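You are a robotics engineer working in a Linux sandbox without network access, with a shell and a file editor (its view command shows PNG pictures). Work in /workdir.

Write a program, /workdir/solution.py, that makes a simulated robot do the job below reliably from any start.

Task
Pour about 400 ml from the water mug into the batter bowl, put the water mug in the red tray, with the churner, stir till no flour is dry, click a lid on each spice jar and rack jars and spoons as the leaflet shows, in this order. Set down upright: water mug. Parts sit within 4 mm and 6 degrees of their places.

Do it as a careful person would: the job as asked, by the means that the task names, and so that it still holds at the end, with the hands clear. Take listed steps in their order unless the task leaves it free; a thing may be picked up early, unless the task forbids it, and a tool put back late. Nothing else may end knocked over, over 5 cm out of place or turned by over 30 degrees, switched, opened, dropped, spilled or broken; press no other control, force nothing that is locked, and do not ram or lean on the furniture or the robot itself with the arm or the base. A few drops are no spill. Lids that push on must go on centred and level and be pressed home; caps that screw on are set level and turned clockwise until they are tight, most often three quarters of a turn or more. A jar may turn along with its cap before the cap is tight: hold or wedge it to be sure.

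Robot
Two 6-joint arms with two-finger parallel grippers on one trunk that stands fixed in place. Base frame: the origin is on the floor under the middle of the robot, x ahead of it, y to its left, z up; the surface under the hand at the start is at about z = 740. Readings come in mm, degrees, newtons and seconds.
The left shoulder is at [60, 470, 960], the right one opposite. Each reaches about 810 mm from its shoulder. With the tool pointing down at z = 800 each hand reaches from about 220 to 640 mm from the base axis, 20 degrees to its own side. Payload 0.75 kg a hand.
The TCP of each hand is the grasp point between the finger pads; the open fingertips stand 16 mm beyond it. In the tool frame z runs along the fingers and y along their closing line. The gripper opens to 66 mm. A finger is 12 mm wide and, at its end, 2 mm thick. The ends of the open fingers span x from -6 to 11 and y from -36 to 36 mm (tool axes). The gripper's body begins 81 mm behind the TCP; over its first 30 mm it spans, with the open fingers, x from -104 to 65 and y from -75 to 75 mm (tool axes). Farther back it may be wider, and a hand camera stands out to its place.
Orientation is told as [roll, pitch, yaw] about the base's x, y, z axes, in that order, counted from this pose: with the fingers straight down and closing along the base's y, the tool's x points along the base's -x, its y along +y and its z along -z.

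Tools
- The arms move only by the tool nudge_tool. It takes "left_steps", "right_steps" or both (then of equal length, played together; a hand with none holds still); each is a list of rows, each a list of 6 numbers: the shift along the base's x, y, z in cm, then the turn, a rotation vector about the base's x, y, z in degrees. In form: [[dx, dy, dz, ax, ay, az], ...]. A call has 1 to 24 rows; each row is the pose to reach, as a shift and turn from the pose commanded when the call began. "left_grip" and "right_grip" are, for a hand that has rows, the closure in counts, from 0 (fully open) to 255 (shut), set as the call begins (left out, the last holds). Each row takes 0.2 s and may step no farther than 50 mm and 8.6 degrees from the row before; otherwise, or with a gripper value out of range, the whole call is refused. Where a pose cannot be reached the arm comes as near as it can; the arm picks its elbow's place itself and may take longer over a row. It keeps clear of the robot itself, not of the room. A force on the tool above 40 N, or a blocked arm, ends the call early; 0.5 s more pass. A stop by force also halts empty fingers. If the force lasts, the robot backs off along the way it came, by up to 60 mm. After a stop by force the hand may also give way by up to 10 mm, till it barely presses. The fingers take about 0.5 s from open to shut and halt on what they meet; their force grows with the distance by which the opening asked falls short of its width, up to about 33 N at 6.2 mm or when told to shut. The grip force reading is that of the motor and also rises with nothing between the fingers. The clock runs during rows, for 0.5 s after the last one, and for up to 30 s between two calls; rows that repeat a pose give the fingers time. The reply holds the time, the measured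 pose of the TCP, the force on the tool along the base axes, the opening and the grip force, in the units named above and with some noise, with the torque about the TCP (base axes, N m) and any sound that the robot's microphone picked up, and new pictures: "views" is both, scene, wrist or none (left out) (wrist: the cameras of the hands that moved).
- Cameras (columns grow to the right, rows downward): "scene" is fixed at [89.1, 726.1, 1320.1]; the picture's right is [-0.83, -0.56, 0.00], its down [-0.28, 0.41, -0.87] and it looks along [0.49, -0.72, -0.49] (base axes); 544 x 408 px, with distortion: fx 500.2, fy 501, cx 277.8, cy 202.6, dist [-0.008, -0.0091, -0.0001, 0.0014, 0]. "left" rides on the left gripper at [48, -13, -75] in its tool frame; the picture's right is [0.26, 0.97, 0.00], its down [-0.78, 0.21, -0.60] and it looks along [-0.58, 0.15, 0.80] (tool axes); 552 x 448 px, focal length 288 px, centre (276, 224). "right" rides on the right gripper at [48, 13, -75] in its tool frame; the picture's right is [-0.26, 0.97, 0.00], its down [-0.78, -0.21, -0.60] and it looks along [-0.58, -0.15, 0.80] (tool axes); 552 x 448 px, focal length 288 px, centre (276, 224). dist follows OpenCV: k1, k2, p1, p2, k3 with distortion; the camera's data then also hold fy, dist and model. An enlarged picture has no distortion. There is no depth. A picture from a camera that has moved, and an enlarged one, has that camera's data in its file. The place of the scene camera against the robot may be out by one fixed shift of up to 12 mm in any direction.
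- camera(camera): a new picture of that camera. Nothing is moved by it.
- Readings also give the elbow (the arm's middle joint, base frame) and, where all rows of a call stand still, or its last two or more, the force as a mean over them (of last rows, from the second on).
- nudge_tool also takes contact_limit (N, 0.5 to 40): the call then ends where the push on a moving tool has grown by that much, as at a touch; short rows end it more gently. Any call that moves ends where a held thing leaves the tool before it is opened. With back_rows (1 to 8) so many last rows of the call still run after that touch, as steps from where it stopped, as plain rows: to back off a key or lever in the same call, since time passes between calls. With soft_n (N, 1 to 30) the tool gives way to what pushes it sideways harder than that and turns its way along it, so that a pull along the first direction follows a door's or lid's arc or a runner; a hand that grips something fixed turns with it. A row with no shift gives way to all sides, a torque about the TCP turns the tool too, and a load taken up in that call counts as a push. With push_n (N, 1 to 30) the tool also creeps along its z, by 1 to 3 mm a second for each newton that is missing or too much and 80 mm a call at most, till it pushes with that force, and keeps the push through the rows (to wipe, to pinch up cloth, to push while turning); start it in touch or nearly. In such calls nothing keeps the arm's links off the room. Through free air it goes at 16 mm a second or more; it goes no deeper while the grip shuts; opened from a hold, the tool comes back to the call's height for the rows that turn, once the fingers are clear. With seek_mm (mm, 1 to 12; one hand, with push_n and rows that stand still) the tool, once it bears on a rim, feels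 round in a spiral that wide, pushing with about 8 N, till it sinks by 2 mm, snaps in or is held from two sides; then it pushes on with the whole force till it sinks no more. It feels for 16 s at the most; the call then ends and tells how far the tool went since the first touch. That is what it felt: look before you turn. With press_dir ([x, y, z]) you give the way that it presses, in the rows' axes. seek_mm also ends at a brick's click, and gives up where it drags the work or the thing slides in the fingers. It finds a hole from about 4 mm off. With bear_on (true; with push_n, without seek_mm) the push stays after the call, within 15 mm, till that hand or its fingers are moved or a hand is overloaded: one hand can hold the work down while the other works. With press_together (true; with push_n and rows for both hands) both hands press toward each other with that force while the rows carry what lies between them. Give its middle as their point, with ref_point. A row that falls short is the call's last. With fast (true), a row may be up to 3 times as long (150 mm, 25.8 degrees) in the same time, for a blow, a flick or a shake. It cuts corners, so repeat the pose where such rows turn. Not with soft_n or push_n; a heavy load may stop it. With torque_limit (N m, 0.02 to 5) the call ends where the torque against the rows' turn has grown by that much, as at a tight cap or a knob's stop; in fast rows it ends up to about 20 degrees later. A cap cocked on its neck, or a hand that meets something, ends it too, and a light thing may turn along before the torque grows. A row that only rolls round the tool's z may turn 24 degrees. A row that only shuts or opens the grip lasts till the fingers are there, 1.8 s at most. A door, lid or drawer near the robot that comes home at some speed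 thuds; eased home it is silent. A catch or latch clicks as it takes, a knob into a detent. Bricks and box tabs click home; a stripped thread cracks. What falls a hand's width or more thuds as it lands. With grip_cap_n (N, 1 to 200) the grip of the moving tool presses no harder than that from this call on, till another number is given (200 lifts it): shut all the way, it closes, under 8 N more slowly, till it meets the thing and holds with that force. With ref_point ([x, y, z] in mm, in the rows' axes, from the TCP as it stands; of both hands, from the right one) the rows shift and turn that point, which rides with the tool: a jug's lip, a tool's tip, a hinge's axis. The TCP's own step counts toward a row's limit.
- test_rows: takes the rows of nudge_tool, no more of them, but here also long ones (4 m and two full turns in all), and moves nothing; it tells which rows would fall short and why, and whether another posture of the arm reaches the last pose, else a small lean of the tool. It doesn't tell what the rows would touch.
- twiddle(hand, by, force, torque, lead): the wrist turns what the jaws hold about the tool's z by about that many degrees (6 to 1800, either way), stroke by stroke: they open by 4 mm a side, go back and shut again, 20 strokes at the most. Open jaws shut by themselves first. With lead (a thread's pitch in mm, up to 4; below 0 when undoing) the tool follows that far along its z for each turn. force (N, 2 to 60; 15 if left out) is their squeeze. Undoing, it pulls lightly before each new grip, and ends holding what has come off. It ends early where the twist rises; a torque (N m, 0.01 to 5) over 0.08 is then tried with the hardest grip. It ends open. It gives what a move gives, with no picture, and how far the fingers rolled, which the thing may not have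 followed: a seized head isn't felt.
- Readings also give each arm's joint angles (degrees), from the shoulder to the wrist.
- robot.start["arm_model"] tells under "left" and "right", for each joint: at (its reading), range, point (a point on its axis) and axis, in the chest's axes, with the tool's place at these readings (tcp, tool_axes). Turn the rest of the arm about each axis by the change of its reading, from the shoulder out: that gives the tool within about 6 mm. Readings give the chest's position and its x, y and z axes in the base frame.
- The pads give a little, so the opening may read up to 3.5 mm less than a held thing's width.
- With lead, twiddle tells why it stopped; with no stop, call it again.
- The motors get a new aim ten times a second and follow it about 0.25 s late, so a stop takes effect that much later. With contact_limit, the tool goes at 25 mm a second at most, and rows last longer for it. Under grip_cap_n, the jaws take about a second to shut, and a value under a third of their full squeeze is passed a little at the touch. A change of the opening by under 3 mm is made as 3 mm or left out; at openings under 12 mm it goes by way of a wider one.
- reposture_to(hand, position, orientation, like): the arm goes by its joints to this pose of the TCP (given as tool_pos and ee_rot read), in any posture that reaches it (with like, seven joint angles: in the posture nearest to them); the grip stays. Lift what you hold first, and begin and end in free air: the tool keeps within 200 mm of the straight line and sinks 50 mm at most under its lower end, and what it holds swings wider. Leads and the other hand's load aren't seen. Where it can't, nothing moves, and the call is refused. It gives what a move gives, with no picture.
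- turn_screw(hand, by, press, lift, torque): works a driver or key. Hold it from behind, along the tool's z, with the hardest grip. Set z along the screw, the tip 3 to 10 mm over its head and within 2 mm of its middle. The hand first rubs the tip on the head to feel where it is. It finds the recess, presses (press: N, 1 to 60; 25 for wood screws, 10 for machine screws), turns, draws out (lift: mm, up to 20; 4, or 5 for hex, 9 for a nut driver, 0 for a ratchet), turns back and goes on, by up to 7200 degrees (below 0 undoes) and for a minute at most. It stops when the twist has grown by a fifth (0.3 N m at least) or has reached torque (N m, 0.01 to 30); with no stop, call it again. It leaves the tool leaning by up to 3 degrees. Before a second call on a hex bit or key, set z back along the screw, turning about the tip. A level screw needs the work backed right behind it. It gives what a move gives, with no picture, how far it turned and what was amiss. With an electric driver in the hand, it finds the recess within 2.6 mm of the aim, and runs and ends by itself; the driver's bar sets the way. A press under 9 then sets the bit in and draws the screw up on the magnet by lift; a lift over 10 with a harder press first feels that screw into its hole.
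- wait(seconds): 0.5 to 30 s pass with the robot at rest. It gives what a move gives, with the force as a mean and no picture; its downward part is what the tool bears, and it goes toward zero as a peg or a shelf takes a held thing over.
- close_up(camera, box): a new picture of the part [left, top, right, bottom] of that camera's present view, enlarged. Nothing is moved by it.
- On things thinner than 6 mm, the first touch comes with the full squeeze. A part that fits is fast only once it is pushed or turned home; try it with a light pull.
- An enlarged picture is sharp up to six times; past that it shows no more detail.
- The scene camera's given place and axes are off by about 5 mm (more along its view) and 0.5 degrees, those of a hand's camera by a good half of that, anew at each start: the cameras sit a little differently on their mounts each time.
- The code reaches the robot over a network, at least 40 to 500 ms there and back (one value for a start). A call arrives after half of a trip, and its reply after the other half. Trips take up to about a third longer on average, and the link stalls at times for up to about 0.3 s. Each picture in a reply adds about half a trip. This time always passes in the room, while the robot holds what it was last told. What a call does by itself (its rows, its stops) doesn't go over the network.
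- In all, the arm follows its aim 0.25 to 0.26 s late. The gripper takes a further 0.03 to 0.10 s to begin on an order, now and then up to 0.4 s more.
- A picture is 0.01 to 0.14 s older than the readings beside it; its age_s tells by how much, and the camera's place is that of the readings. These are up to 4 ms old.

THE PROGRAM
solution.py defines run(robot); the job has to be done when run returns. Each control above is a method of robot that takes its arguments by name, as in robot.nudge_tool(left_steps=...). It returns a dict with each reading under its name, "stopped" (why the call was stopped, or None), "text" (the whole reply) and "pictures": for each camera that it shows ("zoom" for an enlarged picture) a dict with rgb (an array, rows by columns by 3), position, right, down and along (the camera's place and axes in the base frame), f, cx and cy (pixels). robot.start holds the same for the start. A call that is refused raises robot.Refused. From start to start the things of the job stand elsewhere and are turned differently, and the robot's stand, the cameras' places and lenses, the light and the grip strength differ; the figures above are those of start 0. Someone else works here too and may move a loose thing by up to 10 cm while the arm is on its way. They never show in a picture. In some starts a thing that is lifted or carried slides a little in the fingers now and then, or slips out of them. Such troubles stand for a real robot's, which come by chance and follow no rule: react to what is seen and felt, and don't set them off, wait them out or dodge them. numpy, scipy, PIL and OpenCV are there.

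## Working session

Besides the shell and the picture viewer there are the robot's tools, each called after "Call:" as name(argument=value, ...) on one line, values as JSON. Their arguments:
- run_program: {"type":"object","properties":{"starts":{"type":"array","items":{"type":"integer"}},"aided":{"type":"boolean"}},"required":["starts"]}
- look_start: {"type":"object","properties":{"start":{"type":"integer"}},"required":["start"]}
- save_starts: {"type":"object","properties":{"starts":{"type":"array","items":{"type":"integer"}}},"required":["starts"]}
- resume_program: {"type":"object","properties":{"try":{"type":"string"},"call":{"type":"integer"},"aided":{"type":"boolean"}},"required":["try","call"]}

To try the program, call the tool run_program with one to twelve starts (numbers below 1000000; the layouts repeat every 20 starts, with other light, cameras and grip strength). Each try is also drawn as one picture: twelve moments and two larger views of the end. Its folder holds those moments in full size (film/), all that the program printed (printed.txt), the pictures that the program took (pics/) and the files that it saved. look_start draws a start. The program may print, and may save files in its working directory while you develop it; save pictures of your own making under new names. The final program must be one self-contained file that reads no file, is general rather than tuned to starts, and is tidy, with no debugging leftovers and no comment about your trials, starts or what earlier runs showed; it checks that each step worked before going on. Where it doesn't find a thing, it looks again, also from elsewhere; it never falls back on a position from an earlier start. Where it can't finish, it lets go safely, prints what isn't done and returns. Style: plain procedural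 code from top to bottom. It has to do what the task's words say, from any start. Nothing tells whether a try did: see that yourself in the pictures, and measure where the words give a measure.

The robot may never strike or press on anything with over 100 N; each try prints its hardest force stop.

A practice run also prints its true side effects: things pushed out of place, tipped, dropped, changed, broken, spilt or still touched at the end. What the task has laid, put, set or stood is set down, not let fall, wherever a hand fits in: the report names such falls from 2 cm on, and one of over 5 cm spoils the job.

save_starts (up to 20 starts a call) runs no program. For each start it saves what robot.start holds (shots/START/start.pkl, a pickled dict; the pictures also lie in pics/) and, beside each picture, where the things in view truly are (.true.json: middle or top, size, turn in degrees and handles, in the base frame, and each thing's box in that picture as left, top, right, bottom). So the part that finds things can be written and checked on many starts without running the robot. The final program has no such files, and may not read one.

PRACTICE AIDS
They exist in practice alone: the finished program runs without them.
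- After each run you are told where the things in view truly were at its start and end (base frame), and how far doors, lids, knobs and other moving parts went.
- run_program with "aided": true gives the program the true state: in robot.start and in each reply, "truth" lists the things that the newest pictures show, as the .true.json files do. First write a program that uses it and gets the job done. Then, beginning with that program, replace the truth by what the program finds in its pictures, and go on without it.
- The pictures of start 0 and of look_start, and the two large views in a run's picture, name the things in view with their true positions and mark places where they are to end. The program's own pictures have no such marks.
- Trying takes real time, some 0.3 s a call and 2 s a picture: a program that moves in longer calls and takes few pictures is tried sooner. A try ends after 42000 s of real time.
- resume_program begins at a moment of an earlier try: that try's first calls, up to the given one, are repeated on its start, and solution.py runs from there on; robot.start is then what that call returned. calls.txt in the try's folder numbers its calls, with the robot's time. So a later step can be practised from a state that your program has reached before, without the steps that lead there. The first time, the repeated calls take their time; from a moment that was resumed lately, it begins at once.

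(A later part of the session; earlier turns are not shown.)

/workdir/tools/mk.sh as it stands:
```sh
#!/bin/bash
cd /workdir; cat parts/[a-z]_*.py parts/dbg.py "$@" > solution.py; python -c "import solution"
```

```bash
    for _, q in sorted(choices, key=lambda choice: choice[0]):
        eye = tool_pose(hand, q)[0]
        if all(length(eye - other) > 50 for other in tried) and path_clearance(hand, [q]) > 14:
            tried.append(eye)
            yield q


def lose(thing):
    thing.status = 'lost'
    raise Trouble('the %s is not where it was' % thing.name)


def inspect(hand, target, point, axes):
    """Measure a thing from near a working pose, and from elsewhere if it does not show."""
    was = target.origin
    for q in islice(vantages(hand, target, point, axes), 2):
        travel(hand, q)
        if measure(take_view(hand), target):
            break
    else:
        lose(target)
    if apart(was, target.origin) > 15:
        raise Trouble('the %s has moved' % target.name)

E
cat > parts/f_hands.py <<'E'

# ---------------------------------------------------------------- handling
# A hold is how the tool takes a thing, in the thing's frame. A site is where a thing stands or is
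# to stand; its yaw is None where any will do. A stance is a hand with a hold at a site.

HOVER = 85.0
LIFT = 35.0
ROUND = ('lid', 'capped')
EASY_COST, RESTAGE_COST = 7.0, 4.0


def make_hold(pad, axes, depth, opening, gaps, cost, **more):
    """The pads meet at `pad`, `depth` beyond the TCP; `gaps` is the range of the opening when they hold."""
    return Record(**{'point': np.array(pad) - depth * axes[:, 2], 'axes': axes, 'away': -HOVER * axes[:, 2],
                     'opening': opening, 'gaps': gaps, 'cost': cost, 'exact': True, **more})


def round_holds(kind):
    for tilt in (0, 10, 20, 28, 35, 42, 49, 56):
        lowest = 8 * np.cos(np.radians(tilt)) + 6 * np.sin(np.radians(tilt)) + 2.5
        pad, depth = (lowest, 8) if kind == 'lid' else (CAPPED_HEIGHT - 7, 6)
        yield make_hold(pad * UP, tool_axes(0, tilt), depth, 57, (44, 50), tilt / (9 if kind == 'lid' else 13))


def spoon_holds():
    """At the root of the handle. A hold that leans sideways may roll the spoon, so it only serves to bring it near."""
    for facing, lean, sideways in product((180, 0), (0, 10, 20, 30, 40, -15), (0, -12, 12, -23, 23, -33, 33)):
        axes = turn([sideways, 0, 0]) @ tool_axes(facing, lean)
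        yield make_hold((16, 0, 21), axes, 6, 38, (9, 26), abs(lean) / 15 + abs(sideways) / 8, exact=not sideways)


def mug_holds():
    """One finger inside the rim and one outside, opposite the lip that pours and well aside of the handle."""
    for side, tilt, aside in product((1, -1), (22, 30, 38, 45, 51), (*range(-115, -24, 10), *range(25, 116, 10))):
        lip = rot_z(aside + 180)
        pad = lip @ [-39, -side * (16 * np.sin(np.radians(tilt)) - 5), MUG_HEIGHT - 6]
        yield make_hold(pad, lip @ tool_axes(90 * side, tilt), 0, 30, (1.2, 11), abs(tilt - 38) / 15,
                        away=55 * UP, lip=lip, side=side)


HOLDS = {
    'lid': list(round_holds('lid')), 'capped': list(round_holds('capped')),
    'spoon': list(spoon_holds()), 'mug': list(mug_holds()),
    'churner': [make_hold((-66, 0, 13.5), tool_axes(180, tilt), 6, 40, (11, 18), abs(tilt) / 8) for tilt in (0, -12, 12, 24)],
    'rack': [make_hold((x, -28, 21), turn([0, sideways, 0]) @ tool_axes(90, lean), 9, 36, (15, 25), lean / 15 + sideways / 6)
             for x, lean, sideways in product((-23,), (10, 20, 30, 40), (0, 8, 15))],
}


def make_site(origin, yaw=None, support=None):
    return Record(origin=origin, yaw=yaw, support=support)


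def site_of(thing):
    return make_site(thing.origin, None if thing.kind in ROUND else yaw_of(thing), thing.support)


def work_pose(stance, origin=None, yaw=None):
    spin = rot_z(stance.yaw if yaw is None else yaw)
    return (stance.site.origin if origin is None else origin) + spin @ stance.hold.point, spin @ stance.hold.axes


def room_for(stance, thing):
    """The clearance on the way in and out of a stance; none if the arm cannot go that way."""
    point, axes = work_pose(stance)
    there = posed(thing, stance.site.origin, rot_z(stance.yaw))
    shifts = [t * there.axes @ stance.hold.away for t in (1, 0.6, 0.3, 0.12, 0)] + [t * LIFT * UP for t in (0.4, 1)]
    path = [joints_for(stance.hand, point + shift, axes) for shift in shifts]
    if max(map(strain, path)) == np.inf or abs(np.diff(path, axis=0)).max() > 50:
        return 0
    body, fingers = arm_points(stance.hand, path, stance.hold.opening)
    if thing.kind in ('mug', 'spoon') and stance.site.origin is not thing.origin:
        fingers = np.r_[fingers, to_world(there, bulk_points(thing)) + 4 * UP]
    if fingers[:, 2].min() < TABLE + 1:
        return 0
    return min(clearance(body, known_things(thing) + [there]), body[:, 2].min() - TABLE - 3,
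               clearance(fingers, known_things(thing, stance.site.support)))


def best_stance(hand, thing, hold, site, bound=np.inf):
    """The easiest way for a hand to bring a hold to a site, if one costs less than the bound."""
    yaws = [site.yaw]
    if site.yaw is None:
        swerves = np.arange(-135, 136, 15) if hold.axes[2, 2] < -0.999 else np.arange(-64, 65, 8)
        yaws = azimuth_to(hand, site.origin) - forward(hold.axes) + swerves
    stances = [Record(hand=hand, hold=hold, site=site, yaw=yaw) for yaw in yaws]
    for stance in stances:
        stance.cost = strain(joints_for(hand, *work_pose(stance)))
    best = None
    for stance in sorted(stances, key=lambda stance: stance.cost):
        room = room_for(stance, thing) if stance.cost < bound else 0
        stance.cost += max(0, 12 - room) ** 2 / 16
        if room > 1.5 and stance.cost < bound:
            best, bound = stance, stance.cost
    return best


def stances_at(thing, site, holds):
    """All hands and holds that work at a site, the easiest first."""
    stances = [best_stance(hand, thing, hold, site) for hand in SIDE for hold in holds
               if apart(SHOULDER[hand], site.origin) < 800]
    return sorted(filter(None, stances), key=lambda stance: stance.cost + stance.hold.cost)


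def best_move(thing, stances, site):
    """Of these stances, the one whose hold serves best at another site too: cost and both stances."""
    best = (np.inf, None, None)
    for stance in stances:
        cost = stance.cost + stance.hold.cost
        other = cost < best[0] and best_stance(stance.hand, thing, stance.hold, site, best[0] - cost)
        if other:
            best = (cost + other.cost, stance, other)
    return best


def free_sites(thing, hands):
    """Bare places for a thing that these hands reach with ease, those near it first."""
    spots = table_grid(25).reshape(-1, 3)
    spots = spots[(spots[:, 0] > STAND_FRONT + 80) & (spots[:, 0] < 640) & (abs(spots[:, 1] + 90) < 520)]
    room = np.min([side_distance(other, spots) - 45 * (other.kind == 'rack') for other in known_things(thing)], axis=0)
    room -= length(bulk_points(thing)[:, :2]).max()
    cost = length(spots - thing.origin) / 150 + np.maximum(0, 45 - room) / 12 + 99 * (room < 14)
    for hand in hands:
        reach = length((spots - SHOULDER[hand])[:, :2])
        cost += np.maximum(0, reach - 530) / 25 + np.maximum(0, 400 - reach) / 50
    chosen = []
    for number in np.argsort(cost)[:min(np.sum(cost < 99), 120)]:
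        if len(chosen) < 10 and all(apart(spots[number], spot) > 40 for spot in chosen):
            chosen.append(spots[number])
    turns = (180, 135, -135, 90, -90) if thing.kind == 'spoon' else (None,)
    return [make_site(spot, angle and azimuth_to(hands[-1], spot) + angle) for spot in chosen for angle in turns]


def plan_route(thing, goal, restage_cost):
    """The first move of the easiest route to a goal, which may lead by way of a free site."""
    holds = HOLDS[thing.kind]
    picks = stances_at(thing, site_of(thing), holds)
    best = best_move(thing, [pick for pick in picks if pick.hold.exact], goal)
    if best[0] > EASY_COST and picks:
        puts = stances_at(thing, goal, [hold for hold in holds if hold.exact])
        for site in free_sites(thing, [picks[0].hand, puts[0].hand]) if puts else ():
            cost, pick, put = best_move(thing, picks[:10], site)
            if cost + restage_cost < best[0]:
                cost += restage_cost + best_move(thing, puts[:8], site)[0]
                best = min(best, (cost, pick, put), key=lambda move: move[0])
    return best[1:]


def held_pose(hand):
    point, axes = tool_pose(hand)
    grasp = state.arms[hand].grasp
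    return point + axes @ grasp.origin, axes @ grasp.axes


def carry_pose(hand, origin, axes):
    """The tool pose that gives the load this pose."""
    grasp = state.arms[hand].grasp
    return origin - axes @ grasp.axes.T @ grasp.origin, axes @ grasp.axes.T


def note_grasp(hand, origin, axes):
    """Keep a pose as the load's, in the tool's frame."""
    point, tool = tool_pose(hand)
    state.arms[hand].grasp = Record(origin=(origin - point) @ tool, axes=tool.T @ axes)


def holding(hand):
    arm = state.arms[hand]
    return arm.pick.hold.gaps[0] < arm.gap < arm.pick.hold.gaps[1]


def check_load(hand, spread=None):
    """Make sure that the load is still there, and measure how it sits in the fingers."""
    arm = state.arms[hand]
    if not holding(hand):
        raise Trouble('the %s is not in the fingers' % arm.load.name)
    load = posed(arm.load, *held_pose(hand))
    top = to_world(load, (0, 0, BULK[load.kind][0][5]))
    if spread and unit(camera_pose(Record(hand=hand, q=arm.q))[0] - top)[2] > 0.45:
        view = take_view(hand)
        view.free = view.past_fingers
        fit = sight(view, posed(load, *held_pose(hand)), spread, (20, 10, 5, 3))
        if fit and fit.match > 0.6:
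            note_grasp(hand, fit.origin, fit.axes)


def grip(thing, stance):
    """Look at a thing, go to it and shut the fingers on it."""
    hand, hold, arm = stance.hand, stance.hold, state.arms[stance.hand]

    def pose(share):
        yaw = stance.yaw if thing.kind in ROUND else yaw_of(thing)
        point, axes = work_pose(stance, thing.origin, yaw)
        return point + share * rot_z(yaw) @ hold.away, axes

    set_gap(hand, hold.opening)
    inspect(hand, thing, *pose(0))
    travel(hand, joints_for(hand, *pose(1)))
    slide(hand, *pose(0.4))
    view = take_view(hand)
    fit = sight(view, thing, (4, 4, 1, 0, 0, 3), (12, 6, 3))
    if fit and fit.shown > 0.4 and fit.match < 0.35:
        lose(thing)
    if thing.kind in ROUND and unit(view.place - at(thing.origin, BULK[thing.kind][0][5]))[2] > 0.7:
        measure(view, thing)
    slide(hand, *pose(0), speed=0.6)
    settle(hand, *pose(0), 1.0, 1.3)
    set_gap(hand, 0)
    arm.pick = stance
    if not holding(hand):
        set_gap(hand, hold.opening)
        slide(hand, *pose(1))
        lose(thing)
    if thing.kind in ROUND:
        thing.axes = rot_z(stance.yaw)
    stance.site, stance.yaw = site_of(thing), yaw_of(thing)
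    arm.load, thing.status = thing, 'held'
    point, axes = tool_pose(hand)
    off_centre = (point + 6 * axes[:, 2] - pose(0)[0] - 6 * pose(0)[1][:, 2]) @ axes[:, 1]
    note_grasp(hand, thing.origin + (off_centre * axes[:, 1] if thing.kind not in ('mug', 'rack') else 0), thing.axes)


def pick_up(thing, stance):
    hand = stance.hand
    grip(thing, stance)
    point, axes = tool_pose(hand)
    slide(hand, point + LIFT * UP, axes, 0.5)
    check_load(hand, {'lid': (4, 4, 0.5, 0, 0, 0), 'capped': (4, 4, 0.5, 0, 0, 0), 'spoon': (3, 2, 2, 6, 4, 4)}.get(thing.kind))


def fetch(thing, goal):
    """Take a thing so that it can go to a goal, setting it down on the way if need be. Gives the stance there."""
    for restage_cost in (RESTAGE_COST, 3 * RESTAGE_COST, np.inf):
        pick, put = plan_route(thing, goal, restage_cost)
        if not pick:
            raise Trouble('no hand can bring the %s to its place' % thing.name)
        pick_up(thing, pick)
        if put.site is goal:
            return put
        set_down(put)


def hover(stance, origin, height):
    """Bring the load over a place."""
    hand, axes = stance.hand, rot_z(stance.yaw)
    travel(hand, joints_for(hand, *carry_pose(hand, origin + max(height, LIFT) * UP, axes)))
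    check_load(hand)
    slide(hand, *carry_pose(hand, origin + height * UP, axes), speed=0.6)


def centre(stance, origin, across):
    hand = stance.hand
    settle(hand, *carry_pose(hand, origin, rot_z(stance.yaw)), across, 2.0, state.arms[hand].grasp.origin)


def lower(stance, origin, top, bottom):
    """Step the load down between two heights over a place till something bears it. Gives its height then."""
    hand = stance.hand
    for height in np.linspace(top, bottom, 1 + int(np.ceil((top - bottom) / 3.5))):
        step_to(hand, *carry_pose(hand, origin + height * UP, rot_z(stance.yaw)), in_touch=True)
        reached = held_pose(hand)[0][2] - origin[2]
        if reached > height + 4:
            break
    return reached


def let_go(stance, opening=None):
    """Open the fingers and back away. The load stays at the height of the stance's site."""
    hand, arm = stance.hand, state.arms[stance.hand]
    thing, (origin, axes) = arm.load, held_pose(hand)
    thing.origin, thing.axes = at(origin, stance.site.origin[2] - TABLE), rot_z(heading(axes[:, 0]))
    thing.support, thing.status, arm.load = stance.site.support, 'known', None
    loosen(thing, 3, 5)
    set_gap(hand, opening or stance.hold.opening)
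    point, axes = tool_pose(hand)
    slide(hand, point + 0.8 * rot_z(stance.yaw) @ stance.hold.away, axes, 0.7)


def set_down(stance):
    """Stand the load on the table, the tray or the floor of a slot."""
    hover(stance, stance.site.origin, 14)
    centre(stance, stance.site.origin + 14 * UP, 1.0)
    lower(stance, stance.site.origin, 9, -2)
    let_go(stance)


def insert(stance, origin, mouth):
    """Lower the load to its seat through a mouth this high over it, feeling round if it lands on the edge."""
    hover(stance, origin, mouth + 7)
    rings = [(0, 0)] + [(1.8, angle) for angle in range(0, 360, 90)] + [(3.5, angle) for angle in range(45, 405, 60)]
    for radius, angle in rings:
        aim = origin + radius * direction(stance.yaw + angle)
        centre(stance, aim + (mouth + 5) * UP, 0.7)
        if lower(stance, aim, mouth + 1, mouth - 9) < mouth - 3.5:
            return lower(stance, aim, max(mouth - 12, -2), -2)
    raise Trouble('the %s does not go in' % state.arms[stance.hand].load.name)


def put_aside(hand):
    """Set the load down where it was taken, or else on a free site."""
    arm = state.arms[hand]
    thing, source = arm.load, arm.pick.site
    sites = free_sites(thing, [hand])
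    if not source.support and clearance(source.origin + bulk_points(thing) @ rot_z(arm.pick.yaw).T, known_things()) > 0:
        sites.insert(0, source)
    stances = filter(None, (best_stance(hand, thing, arm.pick.hold, site) for site in sites))
    set_down(next(stances, arm.pick))

E
cat > parts/g_batter.py <<'E'

# ---------------------------------------------------------------- the batter

POUR = 400.0  # ml
MUG_DEPTHS = np.arange(2.5, MUG_HEIGHT)
MUG_BORE = np.maximum(36.6 + 0.0165 * MUG_DEPTHS, 41.5 - 0.36 * (MUG_HEIGHT - MUG_DEPTHS))
FLOW_HEAD = 3.0  # how far the water stands over the lip when it has all but stopped running
PINCH_GIVE = 2.5  # how much farther the mug tips than the fingers
STIR_RADIUS = 56.0
BATTER_LEVEL, BATTER_RADIUS = 42.0, 66.0


def water_up_to(level):
    return np.pi * np.sum(MUG_BORE ** 2 * np.clip(level - MUG_DEPTHS + 0.5, 0, 1)) / 1000


def water_kept(tilt):
    """How much stays in the mug at a tilt."""
    c, s = np.cos(np.radians(tilt)), np.sin(np.radians(tilt))
    surface = np.max(MUG_DEPTHS * c - MUG_BORE * s) + FLOW_HEAD
    half_angle = np.arccos(np.clip((MUG_DEPTHS * c - surface) / s / MUG_BORE, -1, 1))
    return np.sum(MUG_BORE ** 2 * (half_angle - np.sin(2 * half_angle) / 2)) / 1000


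def tilt_keeping(water):
    tilts = np.arange(100, 4.9, -0.5)
    return np.interp(water, [water_kept(tilt) for tilt in tilts], tilts)


def water_line(view, mug):
    """The height of the sharpest edge on the mug's far inner wall, and how sharp it is."""
    levels = np.arange(4, 120, 0.5)
    outs = np.array([direction(heading(mug.origin - view.place) + angle) for angle in range(-70, 71, 4)])
    wall = mug.origin + np.interp(levels, MUG_DEPTHS, MUG_BORE)[:, None, None] * outs + levels[:, None, None] * UP
    pixels = project(view, wall)
    inward = unit(pixels - project(view, wall + UP))
    logs = np.log(view.rgb + 4)
    steps = [sample(logs, pixels + k * inward) for k in (-6, -2, 2, 6)]
    edge = steps[2] - steps[1] - (steps[1] - steps[0] + steps[3] - steps[2]) / 2
    sharpness = length(np.mean(np.clip(edge, -0.15, 0.15) * shows(view, wall)[..., None], axis=1))
    return levels[sharpness.argmax()], sharpness.max()


def water_in_mug(hand):
    """Measure the water in the standing mug, from more sides till two looks agree."""
    mug, levels = the('mug'), []
    set_gap(hand, FULL_GAP)
    for swerve, tilt in ((0, 5), (30, 6), (-30, 6), (0, 14), (20, 20), (-20, 20), (0, 28)):
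        q = eye_pose(hand, mug.origin + 120 * UP, 175, azimuth_to(hand, mug.origin) + swerve, tilt)
        if strain(q) == np.inf or path_clearance(hand, [q]) < 15:
            continue
        travel(hand, q)
        view = take_view(hand)
        if not measure(view, mug):
            if levels:
                continue
            lose(mug)
        level, _ = water_line(enlarge(view, mug.origin + 100 * UP, 55), mug)
        agreeing = [other for other in levels if abs(other - level) < 4]
        if agreeing:
            return water_up_to(np.mean(agreeing + [level]))
        levels.append(level)
    raise Trouble('the water in the mug could not be measured')


def pour_pose(stance, tilt):
    """The mug's pose while pouring. Its foot stays over the bowl as long as water could run down its wall."""
    bowl = the('bowl').origin
    way = azimuth_to(stance.hand, bowl) - 85 * stance.hold.side
    ahead = np.interp(tilt, [0, 25, 35, 45, 55, 65, 80], [-50, 0, 12, 17, 5, -20, -30])
    angle = np.radians(max(tilt, 1))
    height = max(92 + min((ahead + 98) / np.tan(angle), MUG_HEIGHT * np.cos(angle)), 118)
    frame = rot_z(way) @ rot_y(tilt)
    return at(bowl + ahead * direction(way), height) - frame @ [MUG_RIM, 0, MUG_HEIGHT], frame @ stance.hold.lip.T


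def pour_strain(stance, last_tilt):
    """How awkward the pour is with this hold."""
    hand, hold = stance.hand, stance.hold
    poses = [pour_pose(stance, tilt) for tilt in np.linspace(0, last_tilt, 14)]
    path = np.array(joint_path(hand, [(origin + axes @ hold.point, axes @ hold.axes) for origin, axes in poses], np.zeros(6)))
    if not all(map(within_limits, path)) or abs(np.diff(path, axis=0)).max() > 30 or abs(path[:, 3]).max() > 130:
        return np.inf
    points = np.concatenate(arm_points(hand, path, 5) + tuple(origin + bulk_points(the('mug')) @ axes.T for origin, axes in poses))
    if clearance(points, known_things(the('mug'), the('bowl'))) < 10:
        return np.inf
    return max(0, 45 - path[:, 2].min()) / 7 + max(0, 20 - abs(path[:, 4]).min()) / 5


def tray_site():
    tray = the('tray')
    return make_site(tray.origin + TRAY_FLOOR * UP, None, tray)


def tip_mug(stance, water):
    """Tip the mug over the bowl till what is still to be poured has run out, and right it again."""
    hand = stance.hand
    first = max(tilt_keeping(water) - 12, 2)
    last = tilt_keeping(water - POUR + state.poured) - PINCH_GIVE

    def tip(tilts):
        follow(hand, joint_path(hand, [carry_pose(hand, *pour_pose(stance, tilt)) for tilt in tilts], state.arms[hand].q))

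    tip(np.arange(0, first, 2))
    state.poured = POUR
    tip(np.arange(first, last, 1.6))
    tip([last] * 5)
    tip([last] * 4)
    tip(np.linspace(last, 0, 24)[1:])


def pour():
    mug, bowl = the('mug'), the('bowl')
    need(mug, bowl, the('tray'))
    hand = min(SIDE, key=lambda hand: apart(SHOULDER[hand], mug.origin))
    water = water_in_mug(hand)
    state.water = state.water or water
    state.poured = state.water - water
    if state.poured > POUR - 30 or water < 10:
        return
    choices = []
    for stance in stances_at(mug, site_of(mug), HOLDS['mug']):
        swerve = wrap(forward(work_pose(stance)[1]) - azimuth_to(stance.hand, mug.origin))
        if abs(swerve) < 45:
            put = best_stance(stance.hand, mug, stance.hold, tray_site())
            cost = stance.cost + stance.hold.cost + abs(swerve) / 10 + pour_strain(stance, 88)
            choices.append((cost + (put.cost if put else 20), stance))
    cost, stance = min(choices, key=lambda choice: choice[0], default=(np.inf, None))
    if cost == np.inf:
        raise Trouble('no hold of the mug reaches over the bowl')
    hand = stance.hand
    pick_up(mug, stance)
    inspect(hand, bowl, *carry_pose(hand, *pour_pose(stance, 0)))
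    travel(hand, joints_for(hand, *carry_pose(hand, *pour_pose(stance, 0))))
    check_load(hand)
    tip_mug(stance, water)
    mug_to_tray()
    state.poured = state.water - water_in_mug(hand)
    if state.poured < POUR - 30 and state.water - state.poured > 10:
        raise Trouble('only %d ml have been poured' % state.poured)


def mug_to_tray():
    mug, tray = the('mug'), the('tray')
    need(tray)
    hand = next((hand for hand, arm in state.arms.items() if arm.load is mug), None)
    if hand:
        put = best_stance(hand, mug, state.arms[hand].pick.hold, tray_site())
        if not put:
            raise Trouble('this hold of the mug does not reach the tray')
    else:
        need(mug)
        if apart(mug.origin, tray.origin) < 10:
            return
        put = fetch(mug, tray_site())
    inspect(put.hand, tray, *work_pose(put))
    put.site = tray_site()
    set_down(put)
    inspect(put.hand, mug, *work_pose(put))
    if apart(mug.origin, tray.origin) > 10:
        raise Trouble('the mug is off the middle of the tray')


def stir_poses(hand, places):
    """Tool poses that put the upright churner's tip at these places, each as radius, angle and height in the bowl."""
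    bowl = the('bowl').origin
    axes = rot_z(azimuth_to(hand, bowl) + 180) @ rot_y(90)
    return [carry_pose(hand, at(bowl + radius * direction(angle), height) - axes @ [114, 0, SHAFT_HEIGHT], axes)
            for radius, angle, height in places]


def swirl(hand):
    """Stir outward from the middle, so that the head passes through all the floating flour."""
    turns = np.arange(0, 12, 1 / 14)
    radii = np.interp(turns, [0, 0.5, 5, 10, 12], [0, 12, 40, STIR_RADIUS, STIR_RADIUS])
    places = [(0, 0, 80), (0, 0, 50)] + list(zip(radii, 360 * turns, np.interp(radii, [45, 56], [28, 33]))) \
        + [(35, 0, 36), (10, 0, 45), (0, 0, 70)]
    follow(hand, joint_path(hand, stir_poses(hand, places), state.arms[hand].q), in_touch=True)
    follow(hand, joint_path(hand, stir_poses(hand, [(0, 0, 70)] * 8 + [(0, 0, 90), (0, 0, 110)]), state.arms[hand].q))


def dry_flour(hand):
    """The share of the batter's surface that is still white."""
    bowl = the('bowl')
    set_gap(hand, FULL_GAP)
    spots = np.stack(np.meshgrid(*[np.arange(-BATTER_RADIUS, BATTER_RADIUS)] * 2, [BATTER_LEVEL]), -1)[:, :, 0]
    inside, shares = length(spots[..., :2]) < BATTER_RADIUS, []
    for swerve in (-20, 20):
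        poses = [eye_pose(hand, at(bowl.origin, 45), 270, azimuth_to(hand, bowl.origin) + swerve, tilt) for tilt in range(0, 40, 6)]
        travel(hand, min(poses, key=lambda q: strain(q) + abs(q[1] + q[2] + q[4] - 180) / 10))
        view = take_view(hand)
        if not measure(view, bowl):
            lose(bowl)
        view = enlarge(view, at(bowl.origin, BATTER_LEVEL), 85)
        colours = sample(view.colour, project(view, bowl.origin + spots))
        white = (colours[..., 1] > -0.13) & (colours[..., 2] > 0.25) & inside & shows(view, bowl.origin + spots)
        shares.append(cv2.morphologyEx(white.astype(np.uint8), cv2.MORPH_OPEN, np.ones((3, 3))).sum() / inside.sum())
    return min(shares)


def stir():
    churner, bowl = the('churner'), the('bowl')
    need(churner, bowl)
    picks = stances_at(churner, site_of(churner), HOLDS['churner'])
    picks = [pick for pick in picks if apart(SHOULDER[pick.hand], bowl.origin) < 745]
    if not picks:
        raise Trouble('no hand reaches both the churner and the bowl')
    hand = picks[0].hand
    pick_up(churner, picks[0])
    inspect(hand, bowl, at(bowl.origin, 60), tool_axes(azimuth_to(hand, bowl.origin), 42))
    travel(hand, joints_for(hand, *stir_poses(hand, [(0, 0, 110)])[0]))
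    check_load(hand)
    swirl(hand)
    put_aside(hand)
    inspect(hand, churner, *work_pose(picks[0]))
    share = dry_flour(hand)
    if share > 0.01:
        raise Trouble('dry flour still covers %d%% of the batter' % round(100 * share))

E
cat > parts/h_spices.py <<'E'

# ---------------------------------------------------------------- the spices

LID_SEAT = CAPPED_HEIGHT - LID_HEIGHT
RACK_REACH = 730.0  # the farthest from the shoulder that a jar can be put in a hole with ease
RACK_SHIFT, RACK_TURN = 41.0, 8.0  # the most that the rack may be drawn out of its place


def press(hand, forces, snaps):
    """Press down harder and harder till a snap is heard. True if it was."""
    rest = state.arms[hand].aim_q
    for force in forces:
        if state.snaps == snaps:
            bear_down(hand, force, rest)
    bear_down(hand, 0, rest)
    return state.snaps > snaps


def press_lid(jar):
    """Press a lid that rests on its jar home with the tips of the shut fingers. True if it snapped."""
    stances = stances_at(jar, site_of(jar), HOLDS['capped'])
    if not stances:
        raise Trouble('no hand reaches the %s jar' % jar.name)
    hand, (point, axes) = stances[0].hand, work_pose(stances[0])
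    inspect(hand, jar, point, axes)
    tip = np.array([6.0 if axes[2, 2] > -0.999 else 0.0, 0, 16])
    point, snaps = jar.origin + CAPPED_HEIGHT * UP - axes @ tip, state.snaps
    set_gap(hand, 0)
    travel(hand, joints_for(hand, point + 30 * UP, axes))
    slide(hand, point + 6 * UP, axes, 0.6)
    settle(hand, point + 6 * UP, axes, 1.0, 2.0, tip)
    for height in (3, 0, -1.5):
        step_to(hand, point + height * UP, axes, in_touch=True)
    snapped = press(hand, (12, 20, 27, 33), snaps)
    slide(hand, point + 40 * UP, axes)
    return snapped


def choose_lid(goal):
    """The leftmost lid that can be brought to a jar, as the jars are closed from the left."""
    for lid in sorted(things_of('lid'), key=lambda lid: -lid.origin[1]):
        if lid.status == 'known' and plan_route(lid, goal, RESTAGE_COST)[0]:
            return lid
    raise Trouble('no lid can be brought to the jar')


def close_jar(jar):
    need(jar)
    if jar.kind == 'jar':
        goal = make_site(jar.origin + LID_SEAT * UP, None, jar)
        lid = choose_lid(goal)
        put = fetch(lid, goal)
        inspect(put.hand, jar, *work_pose(put))
        check_load(put.hand, (3, 1, 1.5, 0, 2, 0))
        snaps = state.snaps
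        insert(put, jar.origin + LID_SEAT * UP, 10.5)
        jar.snapped = press(put.hand, (7, 13, 18), snaps)
        jar.origin, jar.kind = at(held_pose(put.hand)[0], 0), 'capped'
        let_go(put)
        lid.status = 'used'
        loosen(jar, 3, 5)
    if not jar.snapped:
        jar.snapped = press_lid(jar)
    if not jar.snapped:
        raise Trouble('the lid of the %s jar has not snapped on' % jar.name)


def rack_site(place, yaw=None):
    rack = the('rack')
    return make_site(to_world(rack, np.r_[place, RACK_FLOOR]), yaw, rack)


def farthest_hole(rack):
    return max((to_world(rack, np.r_[hole, 0]) for hole in HOLES.values()), key=lambda hole: apart(hole, SHOULDER['right']))


def move_away(thing):
    """Put a thing that is in the way on a free site."""
    picks = stances_at(thing, site_of(thing), HOLDS[thing.kind])
    moves = [best_move(thing, picks[:10], site) for site in free_sites(thing, ['right'])[:15]]
    _, pick, put = min(moves, key=lambda move: move[0], default=(0, None, None))
    if not pick:
        raise Trouble('the %s cannot be moved out of the way' % thing.name)
    pick_up(thing, pick)
    set_down(put)


def draw_rack_near():
    """If a hole is too far off, slide the rack a little toward the right arm, held by the wall between two holes."""
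    rack = the('rack')
    need(rack)
    excess = apart(farthest_hole(rack), SHOULDER['right']) - RACK_REACH
    if excess < 8 or apart(rack.origin, rack.home.origin) > RACK_SHIFT - 8:
        return
    toward = direction(azimuth_to('right', farthest_hole(rack)) + 180)
    shift = rack.origin + excess * toward - rack.home.origin
    origin = rack.home.origin + shift * min(1, RACK_SHIFT / length(shift))
    goals = [posed(rack, origin, rot_z(angle) @ rack.axes) for angle in np.linspace(0, RACK_TURN, 9)]
    goal = min(goals, key=lambda goal: max(apart(farthest_hole(goal), SHOULDER['right']), RACK_REACH + 1))
    for thing in known_things(rack):
        if thing.kind in ('capped', 'spoon') and thing.support is not rack \
                and side_distance(goal, to_world(thing, bulk_points(thing))).min() < 10:
            move_away(thing)
    _, pick, put = best_move(rack, stances_at(rack, site_of(rack), HOLDS['rack']), make_site(goal.origin, yaw_of(goal)))
    if not pick:
        raise Trouble('no hand can take hold of the rack')
    grip(rack, pick)
    try:
        slide(pick.hand, *carry_pose(pick.hand, goal.origin, goal.axes), speed=0.25, in_touch=True)
    finally:
        let_go(put)
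    loosen(rack, 10, 10)
    inspect(pick.hand, rack, *work_pose(put))


def rack_jar(jar):
    rack = the('rack')
    need(jar, rack)
    if jar.kind != 'capped' or not jar.snapped:
        raise Trouble('the %s jar is not closed' % jar.name)
    if jar.support is rack and apart(jar.origin, rack_site(HOLES[jar.name]).origin) < 5:
        return
    put = fetch(jar, rack_site(HOLES[jar.name]))
    inspect(put.hand, rack, *work_pose(put))
    check_load(put.hand, (3, 1, 1.5, 0, 2, 0))
    put.site = rack_site(HOLES[jar.name])
    height = insert(put, put.site.origin, RACK_TOP - RACK_FLOOR)
    if height > 7:
        raise Trouble('the %s jar sticks in its hole' % jar.name)
    let_go(put, 54)
    inspect(put.hand, jar, *work_pose(put))
    if apart(jar.origin, put.site.origin) > 5:
        raise Trouble('the %s jar does not stand in its hole' % jar.name)


def slot_site(slot):
    return rack_site(slot, yaw_of(the('rack')) - 90)


def lies_in(spoon, slot):
    goal = slot_site(slot)
    return spoon.support is the('rack') and apart(spoon.origin, goal.origin) < 2.3 and abs(wrap(yaw_of(spoon) - goal.yaw)) < 3.5


def rack_spoon(spoon, slot):
    rack = the('rack')
    need(spoon, rack)
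    if lies_in(spoon, slot):
        return
    put = fetch(spoon, slot_site(slot))
    inspect(put.hand, rack, *work_pose(put))
    check_load(put.hand, (3, 2, 2, 6, 4, 4))
    put.site = slot_site(slot)
    put.yaw = put.site.yaw
    set_down(put)
    inspect(put.hand, spoon, *work_pose(put))
    if not lies_in(spoon, slot):
        raise Trouble('%s is off the middle of its slot' % spoon.name)

E
cat > parts/i_run.py <<'E'

# ------------------------------------------------------------------ the job

def need(*things):
    for thing in things:
        if thing.status != 'known':
            raise Trouble('the %s has not been found' % thing.name)


def recover():
    """After trouble: back off, find what is lost and empty the hands."""
    for hand, arm in state.arms.items():
        if arm.load and not holding(hand):
            arm.load.origin = at(held_pose(hand)[0], 0)
            arm.load.status, arm.load = 'lost', None
        point, axes = tool_pose(hand)
        if point[2] < TABLE + 180:
            if not arm.load and arm.gap < 10:
                set_gap(hand, 25)
            swing(hand, raised(hand, arm.q, point[2] - TABLE + 45), 0.5)
        if arm.load and arm.load.kind in ('mug', 'churner'):
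            put_aside(hand)
    find_lost()
    for hand, arm in state.arms.items():
        if arm.load:
            put_aside(hand)


def attempt(what, tries, step, *things):
    """Work at a step till it holds. True if it does."""
    for _ in range(tries):
        try:
            if state.troubled:
                recover()
                state.troubled = False
            step(*things)
            return True
        except Trouble as trouble:
            print('While trying to %s: %s.' % (what, trouble))
            state.troubled = True
    state.undone.append(what)
    return False


def withdraw():
    for hand in SIDE:
        park(hand)


def run(robot):
    state.leaflet, state.water, state.poured, state.troubled, state.undone = None, None, 0.0, False, []
    start_arms(robot)
    list_things()
    if attempt('find the things', 2, survey):
        if attempt('pour the water', 5, pour):
            attempt('put the mug in the tray', 4, mug_to_tray)
        attempt('stir the batter', 5, stir)
        jars = [the(name) for name in SPICES]
        for jar in sorted(jars, key=lambda jar: -jar.origin[1]):
            attempt('close the %s jar' % jar.name, 5, close_jar, jar)
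        attempt('draw the rack near', 4, draw_rack_near)
        for jar in jars:
            attempt('rack the %s jar' % jar.name, 5, rack_jar, jar)
        for spoon, slot in zip(sorted(things_of('spoon'), key=lambda spoon: spoon.origin[0]), SLOTS):
            attempt('rack %s' % spoon.name, 6, rack_spoon, spoon, slot)
    attempt('take the hands away', 3, withdraw)
    print('Not done: %s.' % '; '.join(state.undone) if state.undone else 'All done.')
E
python - <<'E'
p='/workdir/parts/a_head.py'; s=open(p).read().replace("from types import","from itertools import islice, product\nfrom types import"); open(p,'w').write(s)
p='/workdir/parts/d_things.py'; s=open(p).read().replace("status='lost', support=None, home=None)","status='lost', support=None, home=None, snapped=False)"); open(p,'w').write(s)
E
cat > parts/dbg.py <<'E'


# ---- development harness
import pickle, time, traceback, os, sys
np.set_printoptions(precision=1, suppress=True, linewidth=200)
LOG = []
DBG = open('dbg.txt', 'w', buffering=1) if os.getcwd().startswith('/workdir/runs') else sys.stdout
def D(*a): print('[%d]' % getattr(getattr(state, 'robot', None), 'n', 0), *['%.1f' % x if isinstance(x, (float, np.floating)) else x for x in a], file=DBG)
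class Proxy:
    def __init__(s, r, n=0): s._r = r; s.start = r.start; s.Refused = r.Refused; s.n = n; s.truth = []; s.last = None; s.t = 0
    def __getattr__(s, name):
        f = getattr(s._r, name)
        def g(**k):
            try: r = f(**k)
            except s.Refused as e: s.n += 1; D('REFUSED', name, str(e)[:200]); LOG.append((name, k, None)); raise
            s.n += 1; d = dict(r); s.t = r.get('t', s.t)
            if 'left_tool_pos' in r: s.last = r
            if r.get('truth') and d.get('pictures'): s.truth = r['truth']
            if d.get('pictures'):
                d['pictures'] = {c: dict(p, rgb=cv2.imencode('.png', np.ascontiguousarray(p['rgb']))[1]) for c, p in d['pictures'].items()}
            extra = [l for l in r['text'].split('\n') if not l.startswith(('t:', 'left_', 'right_', 'chest', 'picture', 'truth', 'left joints', 'right joints')) and l.strip()]
            if extra and name != 'camera' and name != 'close_up': D('TEXT', ' / '.join(extra)[:300])
            LOG.append((name, k, d)); return r
        return g
def dump(): pickle.dump((dict(state.robot.start), LOG), open('log.pkl', 'wb'))
def checkpoint(tag):
    d = {k: v for k, v in vars(state).items() if k not in ('robot',)}
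    pickle.dump((state.robot.n, d), open('ck_%d.pkl' % state.robot.n, 'wb'))
def restore(robot, path):
    n, d = pickle.load(open('/workdir/runs/' + path + '.pkl', 'rb')); vars(state).update(d); state.robot = Proxy(robot, n)
def F(h): return np.array(state.robot.last[h + '_wrist_force'])
def S(s): return '%s tilt%d sw%d c%.1f r%d' % (s.hand[0], np.degrees(np.arccos(-s.hold.axes[2, 2])) + .5, wrap(forward(work_pose(s)[1]) - azimuth_to(s.hand, s.site.origin)), s.cost, apart(s.site.origin, SHOULDER[s.hand]))
def TR(thing):
    w = {'capped': thing.name, 'jar': thing.name}.get(thing.kind, thing.kind); T = [t for t in state.robot.truth if w in t['name'] and 'centre' in t]
    if not T: return ''
    t = min(T, key=lambda t: apart(t['centre'], thing.origin)); return 'TRUE %s yaw %s tilt %s z %s' % (t['centre'], t['yaw'], t.get('tilt'), t.get('foot_top_z'))
def hook(name, before=None, after=None):
    f = globals()[name]
    def g(*a, **k):
        pre = before(*a, **k) if before else None
        r = f(*a, **k)
        if after: after(pre, r, *a, **k)
        return r
    globals()[name] = g
def rel(s, o): p, a = held_pose(s.hand); return np.r_[(p - o) @ rot_z(s.yaw), np.degrees(a[:2, 2] @ rot_z(s.yaw)[:2, :2])]
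_sight = sight
def sight(view, thing, spread, reaches=(8, 4, 2.5)):
    fit = _sight(view, thing, spread, reaches)
    if reaches[0] > 8: D('  sight', thing.name, fit and 'match %.2f shown %.2f' % (fit.match, fit.shown), fit and to_local(thing, fit.origin), fit and turn_vector(thing.axes.T @ fit.axes), 'd', length(view.place - thing.origin))
    return fit
hook('match_rim', None, lambda p, r, v, o, *a: D('  rim', r[0], r[1] - o))
hook('water_line', None, lambda p, r, v, m: D('  level', r[0], '%.3f' % r[1], water_up_to(r[0])))
hook('grip', lambda t, s: D('GRIP', t.name, S(s)), lambda p, r, t, s: D('  gap', state.arms[s.hand].gap, 'off', state.arms[s.hand].grasp.origin + s.hold.axes.T @ s.hold.point, F(s.hand)))
hook('hover', lambda s, o, h: D('PUT', state.arms[s.hand].load.name, S(s)))
hook('lower', lambda s, o, a, b: rel(s, o), lambda p, r, s, o, a, b: D('  lower', a, b, p, '->', rel(s, o), F(s.hand)))
hook('bear_down', None, lambda p, r, h, f, rest: D('  bear', f, tool_pose(h)[0][2] - TABLE, F(h), state.arms[h].gap))
hook('dry_flour', None, lambda p, r, h: D('  dry %.4f' % r))
hook('find_in', None, lambda p, r, v: D('FIND', len(v), [(t.name, t.status) for t in state.things if t.status in ('lost', 'missing')]))
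hook('inspect', None, lambda p, r, h, t, *a: D('  seen', t.name, t.origin[:2], yaw_of(t), TR(t)))
hook('survey', None, lambda p, r: D('SURVEY', [(t.name, t.status) for t in state.things if t.status != 'known'], [a.errors[:6] for a in state.arms.values()]))
hook('attempt', lambda w, *a: (checkpoint(w), D('=====', w, 'sim', state.robot.t, 'cpu', time.process_time())))
_print = print
def print(*a, **k):
    if 'file' in k: return _print(*a, **k)
    D('!!!', *a)
    if a[0].startswith(('Not', 'All')): _print(*a)
_run = run
def run(robot):
    try: main(robot)
    except Exception: D(traceback.format_exc()[-1200:]); _print('CRASH')
    D('END sim', state.robot.t, 'cpu', time.process_time()); dump()
def main(robot): _run(Proxy(robot))
E
cat > exp/dry.py <<'E'
# dry variant: no water leaves the mug, the churner stays above the flour
SWITCH = open('/workdir/dev_switch').read()
_water_in_mug = water_in_mug
def tip_mug(stance, water):
    hand = stance.hand; D('tip', water, tilt_keeping(water), tilt_keeping(water - POUR), joints_for(hand, *carry_pose(hand, *pour_pose(stance, 0))), rel(stance, pour_pose(stance, 0)[0]))
    take_view(hand); D(TR(the('mug'))); state.fake = 400
def water_in_mug(hand): return state.water - state.fake if hasattr(state, 'fake') else _water_in_mug(hand)
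def swirl(hand):
    follow(hand, joint_path(hand, stir_poses(hand, [(56, a, 110) for a in np.arange(0, 720, 360 / 14)]), state.arms[hand].q), in_touch=True)
_dry = dry_flour
def dry_flour(hand): _dry(hand); return 0
E
echo dry > dev_switch; tools/mk.sh exp/dry.py && wc solution.py
```

```text
 2010 11966 92235 solution.py
```

```bash
cd /workdir; wc -l parts/*
```

```text
   75 parts/a_head.py
  241 parts/b_arm.py
  179 parts/c_view.py
  398 parts/d_things.py
   72 parts/dbg.py
  281 parts/e_plan.py
  308 parts/f_hands.py
  219 parts/g_batter.py
  159 parts/h_spices.py
   67 parts/i_run.py
 1999 total
```

Call:
run_program(starts=[21,20], aided=true)

```text
start 21: the program ran to its end; ended at 1468 s after 760 calls; force stops 27, the hardest at 40 N; side effects: spilled 448 ml or g; something was spilt; picture: runs/018_start21/film.png
truly, at the start (base frame, mm): water mug middle [452.0, 331.0, 805.0], turned -158.0 degrees; batter bowl middle [584.0, 63.0, 780.0], turned -93.0 degrees; mug tray top [622.0, 250.0, 745.0], turned -107.0 degrees; churner middle [450.0, 113.0, 756.0], turned 2.0 degrees; teak spice rack middle [629.0, -243.0, 754.0], turned -91.0 degrees; turmeric jar middle [485.0, -251.0, 769.0], turned 86.0 degrees; chilli jar middle [295.0, 39.0, 769.0], turned 12.0 degrees; mustard jar middle [509.0, -318.0, 769.0], turned 88.0 degrees; salt jar middle [402.0, -280.0, 769.0], turned 46.0 degrees; cumin jar middle [661.0, -519.0, 769.0], turned 92.0 degrees; coriander jar middle [280.0, -264.0, 769.0], turned -162.0 degrees; tasting spoon middle [422.0, -583.0, 758.0], turned 151.0 degrees; tasting spoon middle [570.0, -506.0, 758.0], turned -96.0 degrees; steel jar lid middle [317.0, -43.0, 747.0], turned 149.0 degrees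; steel jar lid middle [463.0, -87.0, 747.0], turned 103.0 degrees; steel jar lid middle [490.0, -165.0, 747.0], turned 172.0 degrees
truly, at the end (base frame, mm): water mug middle [467.0, 340.0, 771.0], turned -169.0 degrees; batter bowl middle [516.0, 178.0, 780.0], turned -131.0 degrees; churner middle [442.0, 110.0, 756.0], turned 7.0 degrees; teak spice rack middle [629.0, -243.0, 754.0], turned -91.0 degrees; turmeric jar middle [485.0, -251.0, 769.0], turned 86.0 degrees; chilli jar middle [295.0, 39.0, 769.0], turned 12.0 degrees; mustard jar middle [670.0, -252.0, 783.0], turned 88.0 degrees; salt jar middle [603.0, -123.0, 783.0], turned 50.0 degrees; cumin jar middle [602.0, -188.0, 783.0], turned 128.0 degrees; coriander jar middle [280.0, -264.0, 769.0], turned -162.0 degrees; tasting spoon middle [632.0, -315.0, 772.0], turned 174.0 degrees; tasting spoon middle [633.0, -366.0, 772.0], turned 173.0 degrees; steel jar lid middle [603.0, -123.0, 808.0], turned 122.0 degrees; steel jar lid middle [670.0, -252.0, 808.0], turned 77.0 degrees; steel jar lid middle [490.0, -165.0, 747.0], turned 172.0 degrees; steel jar lid middle [445.0, -469.0, 747.0], turned 68.0 degrees
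Not done: pour the water; stir the batter; close the chilli jar; close the turmeric jar; close the coriander jar; rack the turmeric jar; rack the chilli jar; rack the coriander jar; rack spoon 2; rack spoon 1.

start 20: the program ran to its end; ended at 1510 s after 963 calls; force stops 1, the hardest at 43 N; side effects: none; picture: runs/018_start20/film.png
truly, at the start (base frame, mm): water mug middle [539.0, 286.0, 805.0], turned 109.0 degrees; batter bowl middle [640.0, 100.0, 780.0], turned -92.0 degrees; mug tray top [734.0, 281.0, 745.0], turned -86.0 degrees; churner middle [455.0, 146.0, 756.0], turned -1.0 degrees; teak spice rack middle [688.0, -176.0, 754.0], turned -92.0 degrees; turmeric jar middle [459.0, -82.0, 769.0], turned -33.0 degrees; chilli jar middle [315.0, -185.0, 769.0], turned -129.0 degrees; mustard jar middle [545.0, -297.0, 769.0], turned -46.0 degrees; salt jar middle [547.0, -162.0, 769.0], turned -137.0 degrees; cumin jar middle [461.0, -318.0, 769.0], turned 82.0 degrees; coriander jar middle [373.0, -276.0, 769.0], turned 89.0 degrees; tasting spoon middle [772.0, -435.0, 758.0], turned -78.0 degrees; tasting spoon middle [684.0, -482.0, 758.0], turned -104.0 degrees; steel jar lid middle [376.0, 252.0, 747.0], turned 15.0 degrees; steel jar lid middle [561.0, -58.0, 747.0], turned -102.0 degrees; steel jar lid middle [347.0, 90.0, 747.0], turned 167.0 degrees
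truly, at the end (base frame, mm): water mug middle [577.0, 261.0, 805.0], turned 158.0 degrees; batter bowl middle [643.0, 87.0, 780.0], turned -95.0 degrees; mug tray top [734.0, 281.0, 745.0], turned -86.0 degrees; churner middle [456.0, 145.0, 756.0], turned 0.0 degrees; teak spice rack middle [649.0, -196.0, 754.0], turned -85.0 degrees; turmeric jar middle [679.0, -74.0, 783.0], turned -44.0 degrees; mustard jar middle [690.0, -202.0, 783.0], turned -35.0 degrees; cumin jar middle [617.0, -144.0, 783.0], turned 100.0 degrees; coriander jar middle [623.0, -207.0, 783.0], turned 98.0 degrees; tasting spoon middle [772.0, -435.0, 758.0], turned -78.0 degrees; tasting spoon middle [587.0, -556.0, 758.0], turned 165.0 degrees; steel jar lid middle [679.0, -74.0, 808.0], turned -16.0 degrees; steel jar lid middle [685.0, -138.0, 808.0], turned -113.0 degrees; steel jar lid middle [623.0, -207.0, 808.0], turned -23.0 degrees; steel jar lid middle [690.0, -202.0, 808.0], turned 133.0 degrees; steel jar lid middle [617.0, -144.0, 808.0], turned 83.0 degrees
Not done: pour the water; rack spoon 1; rack spoon 2.
```

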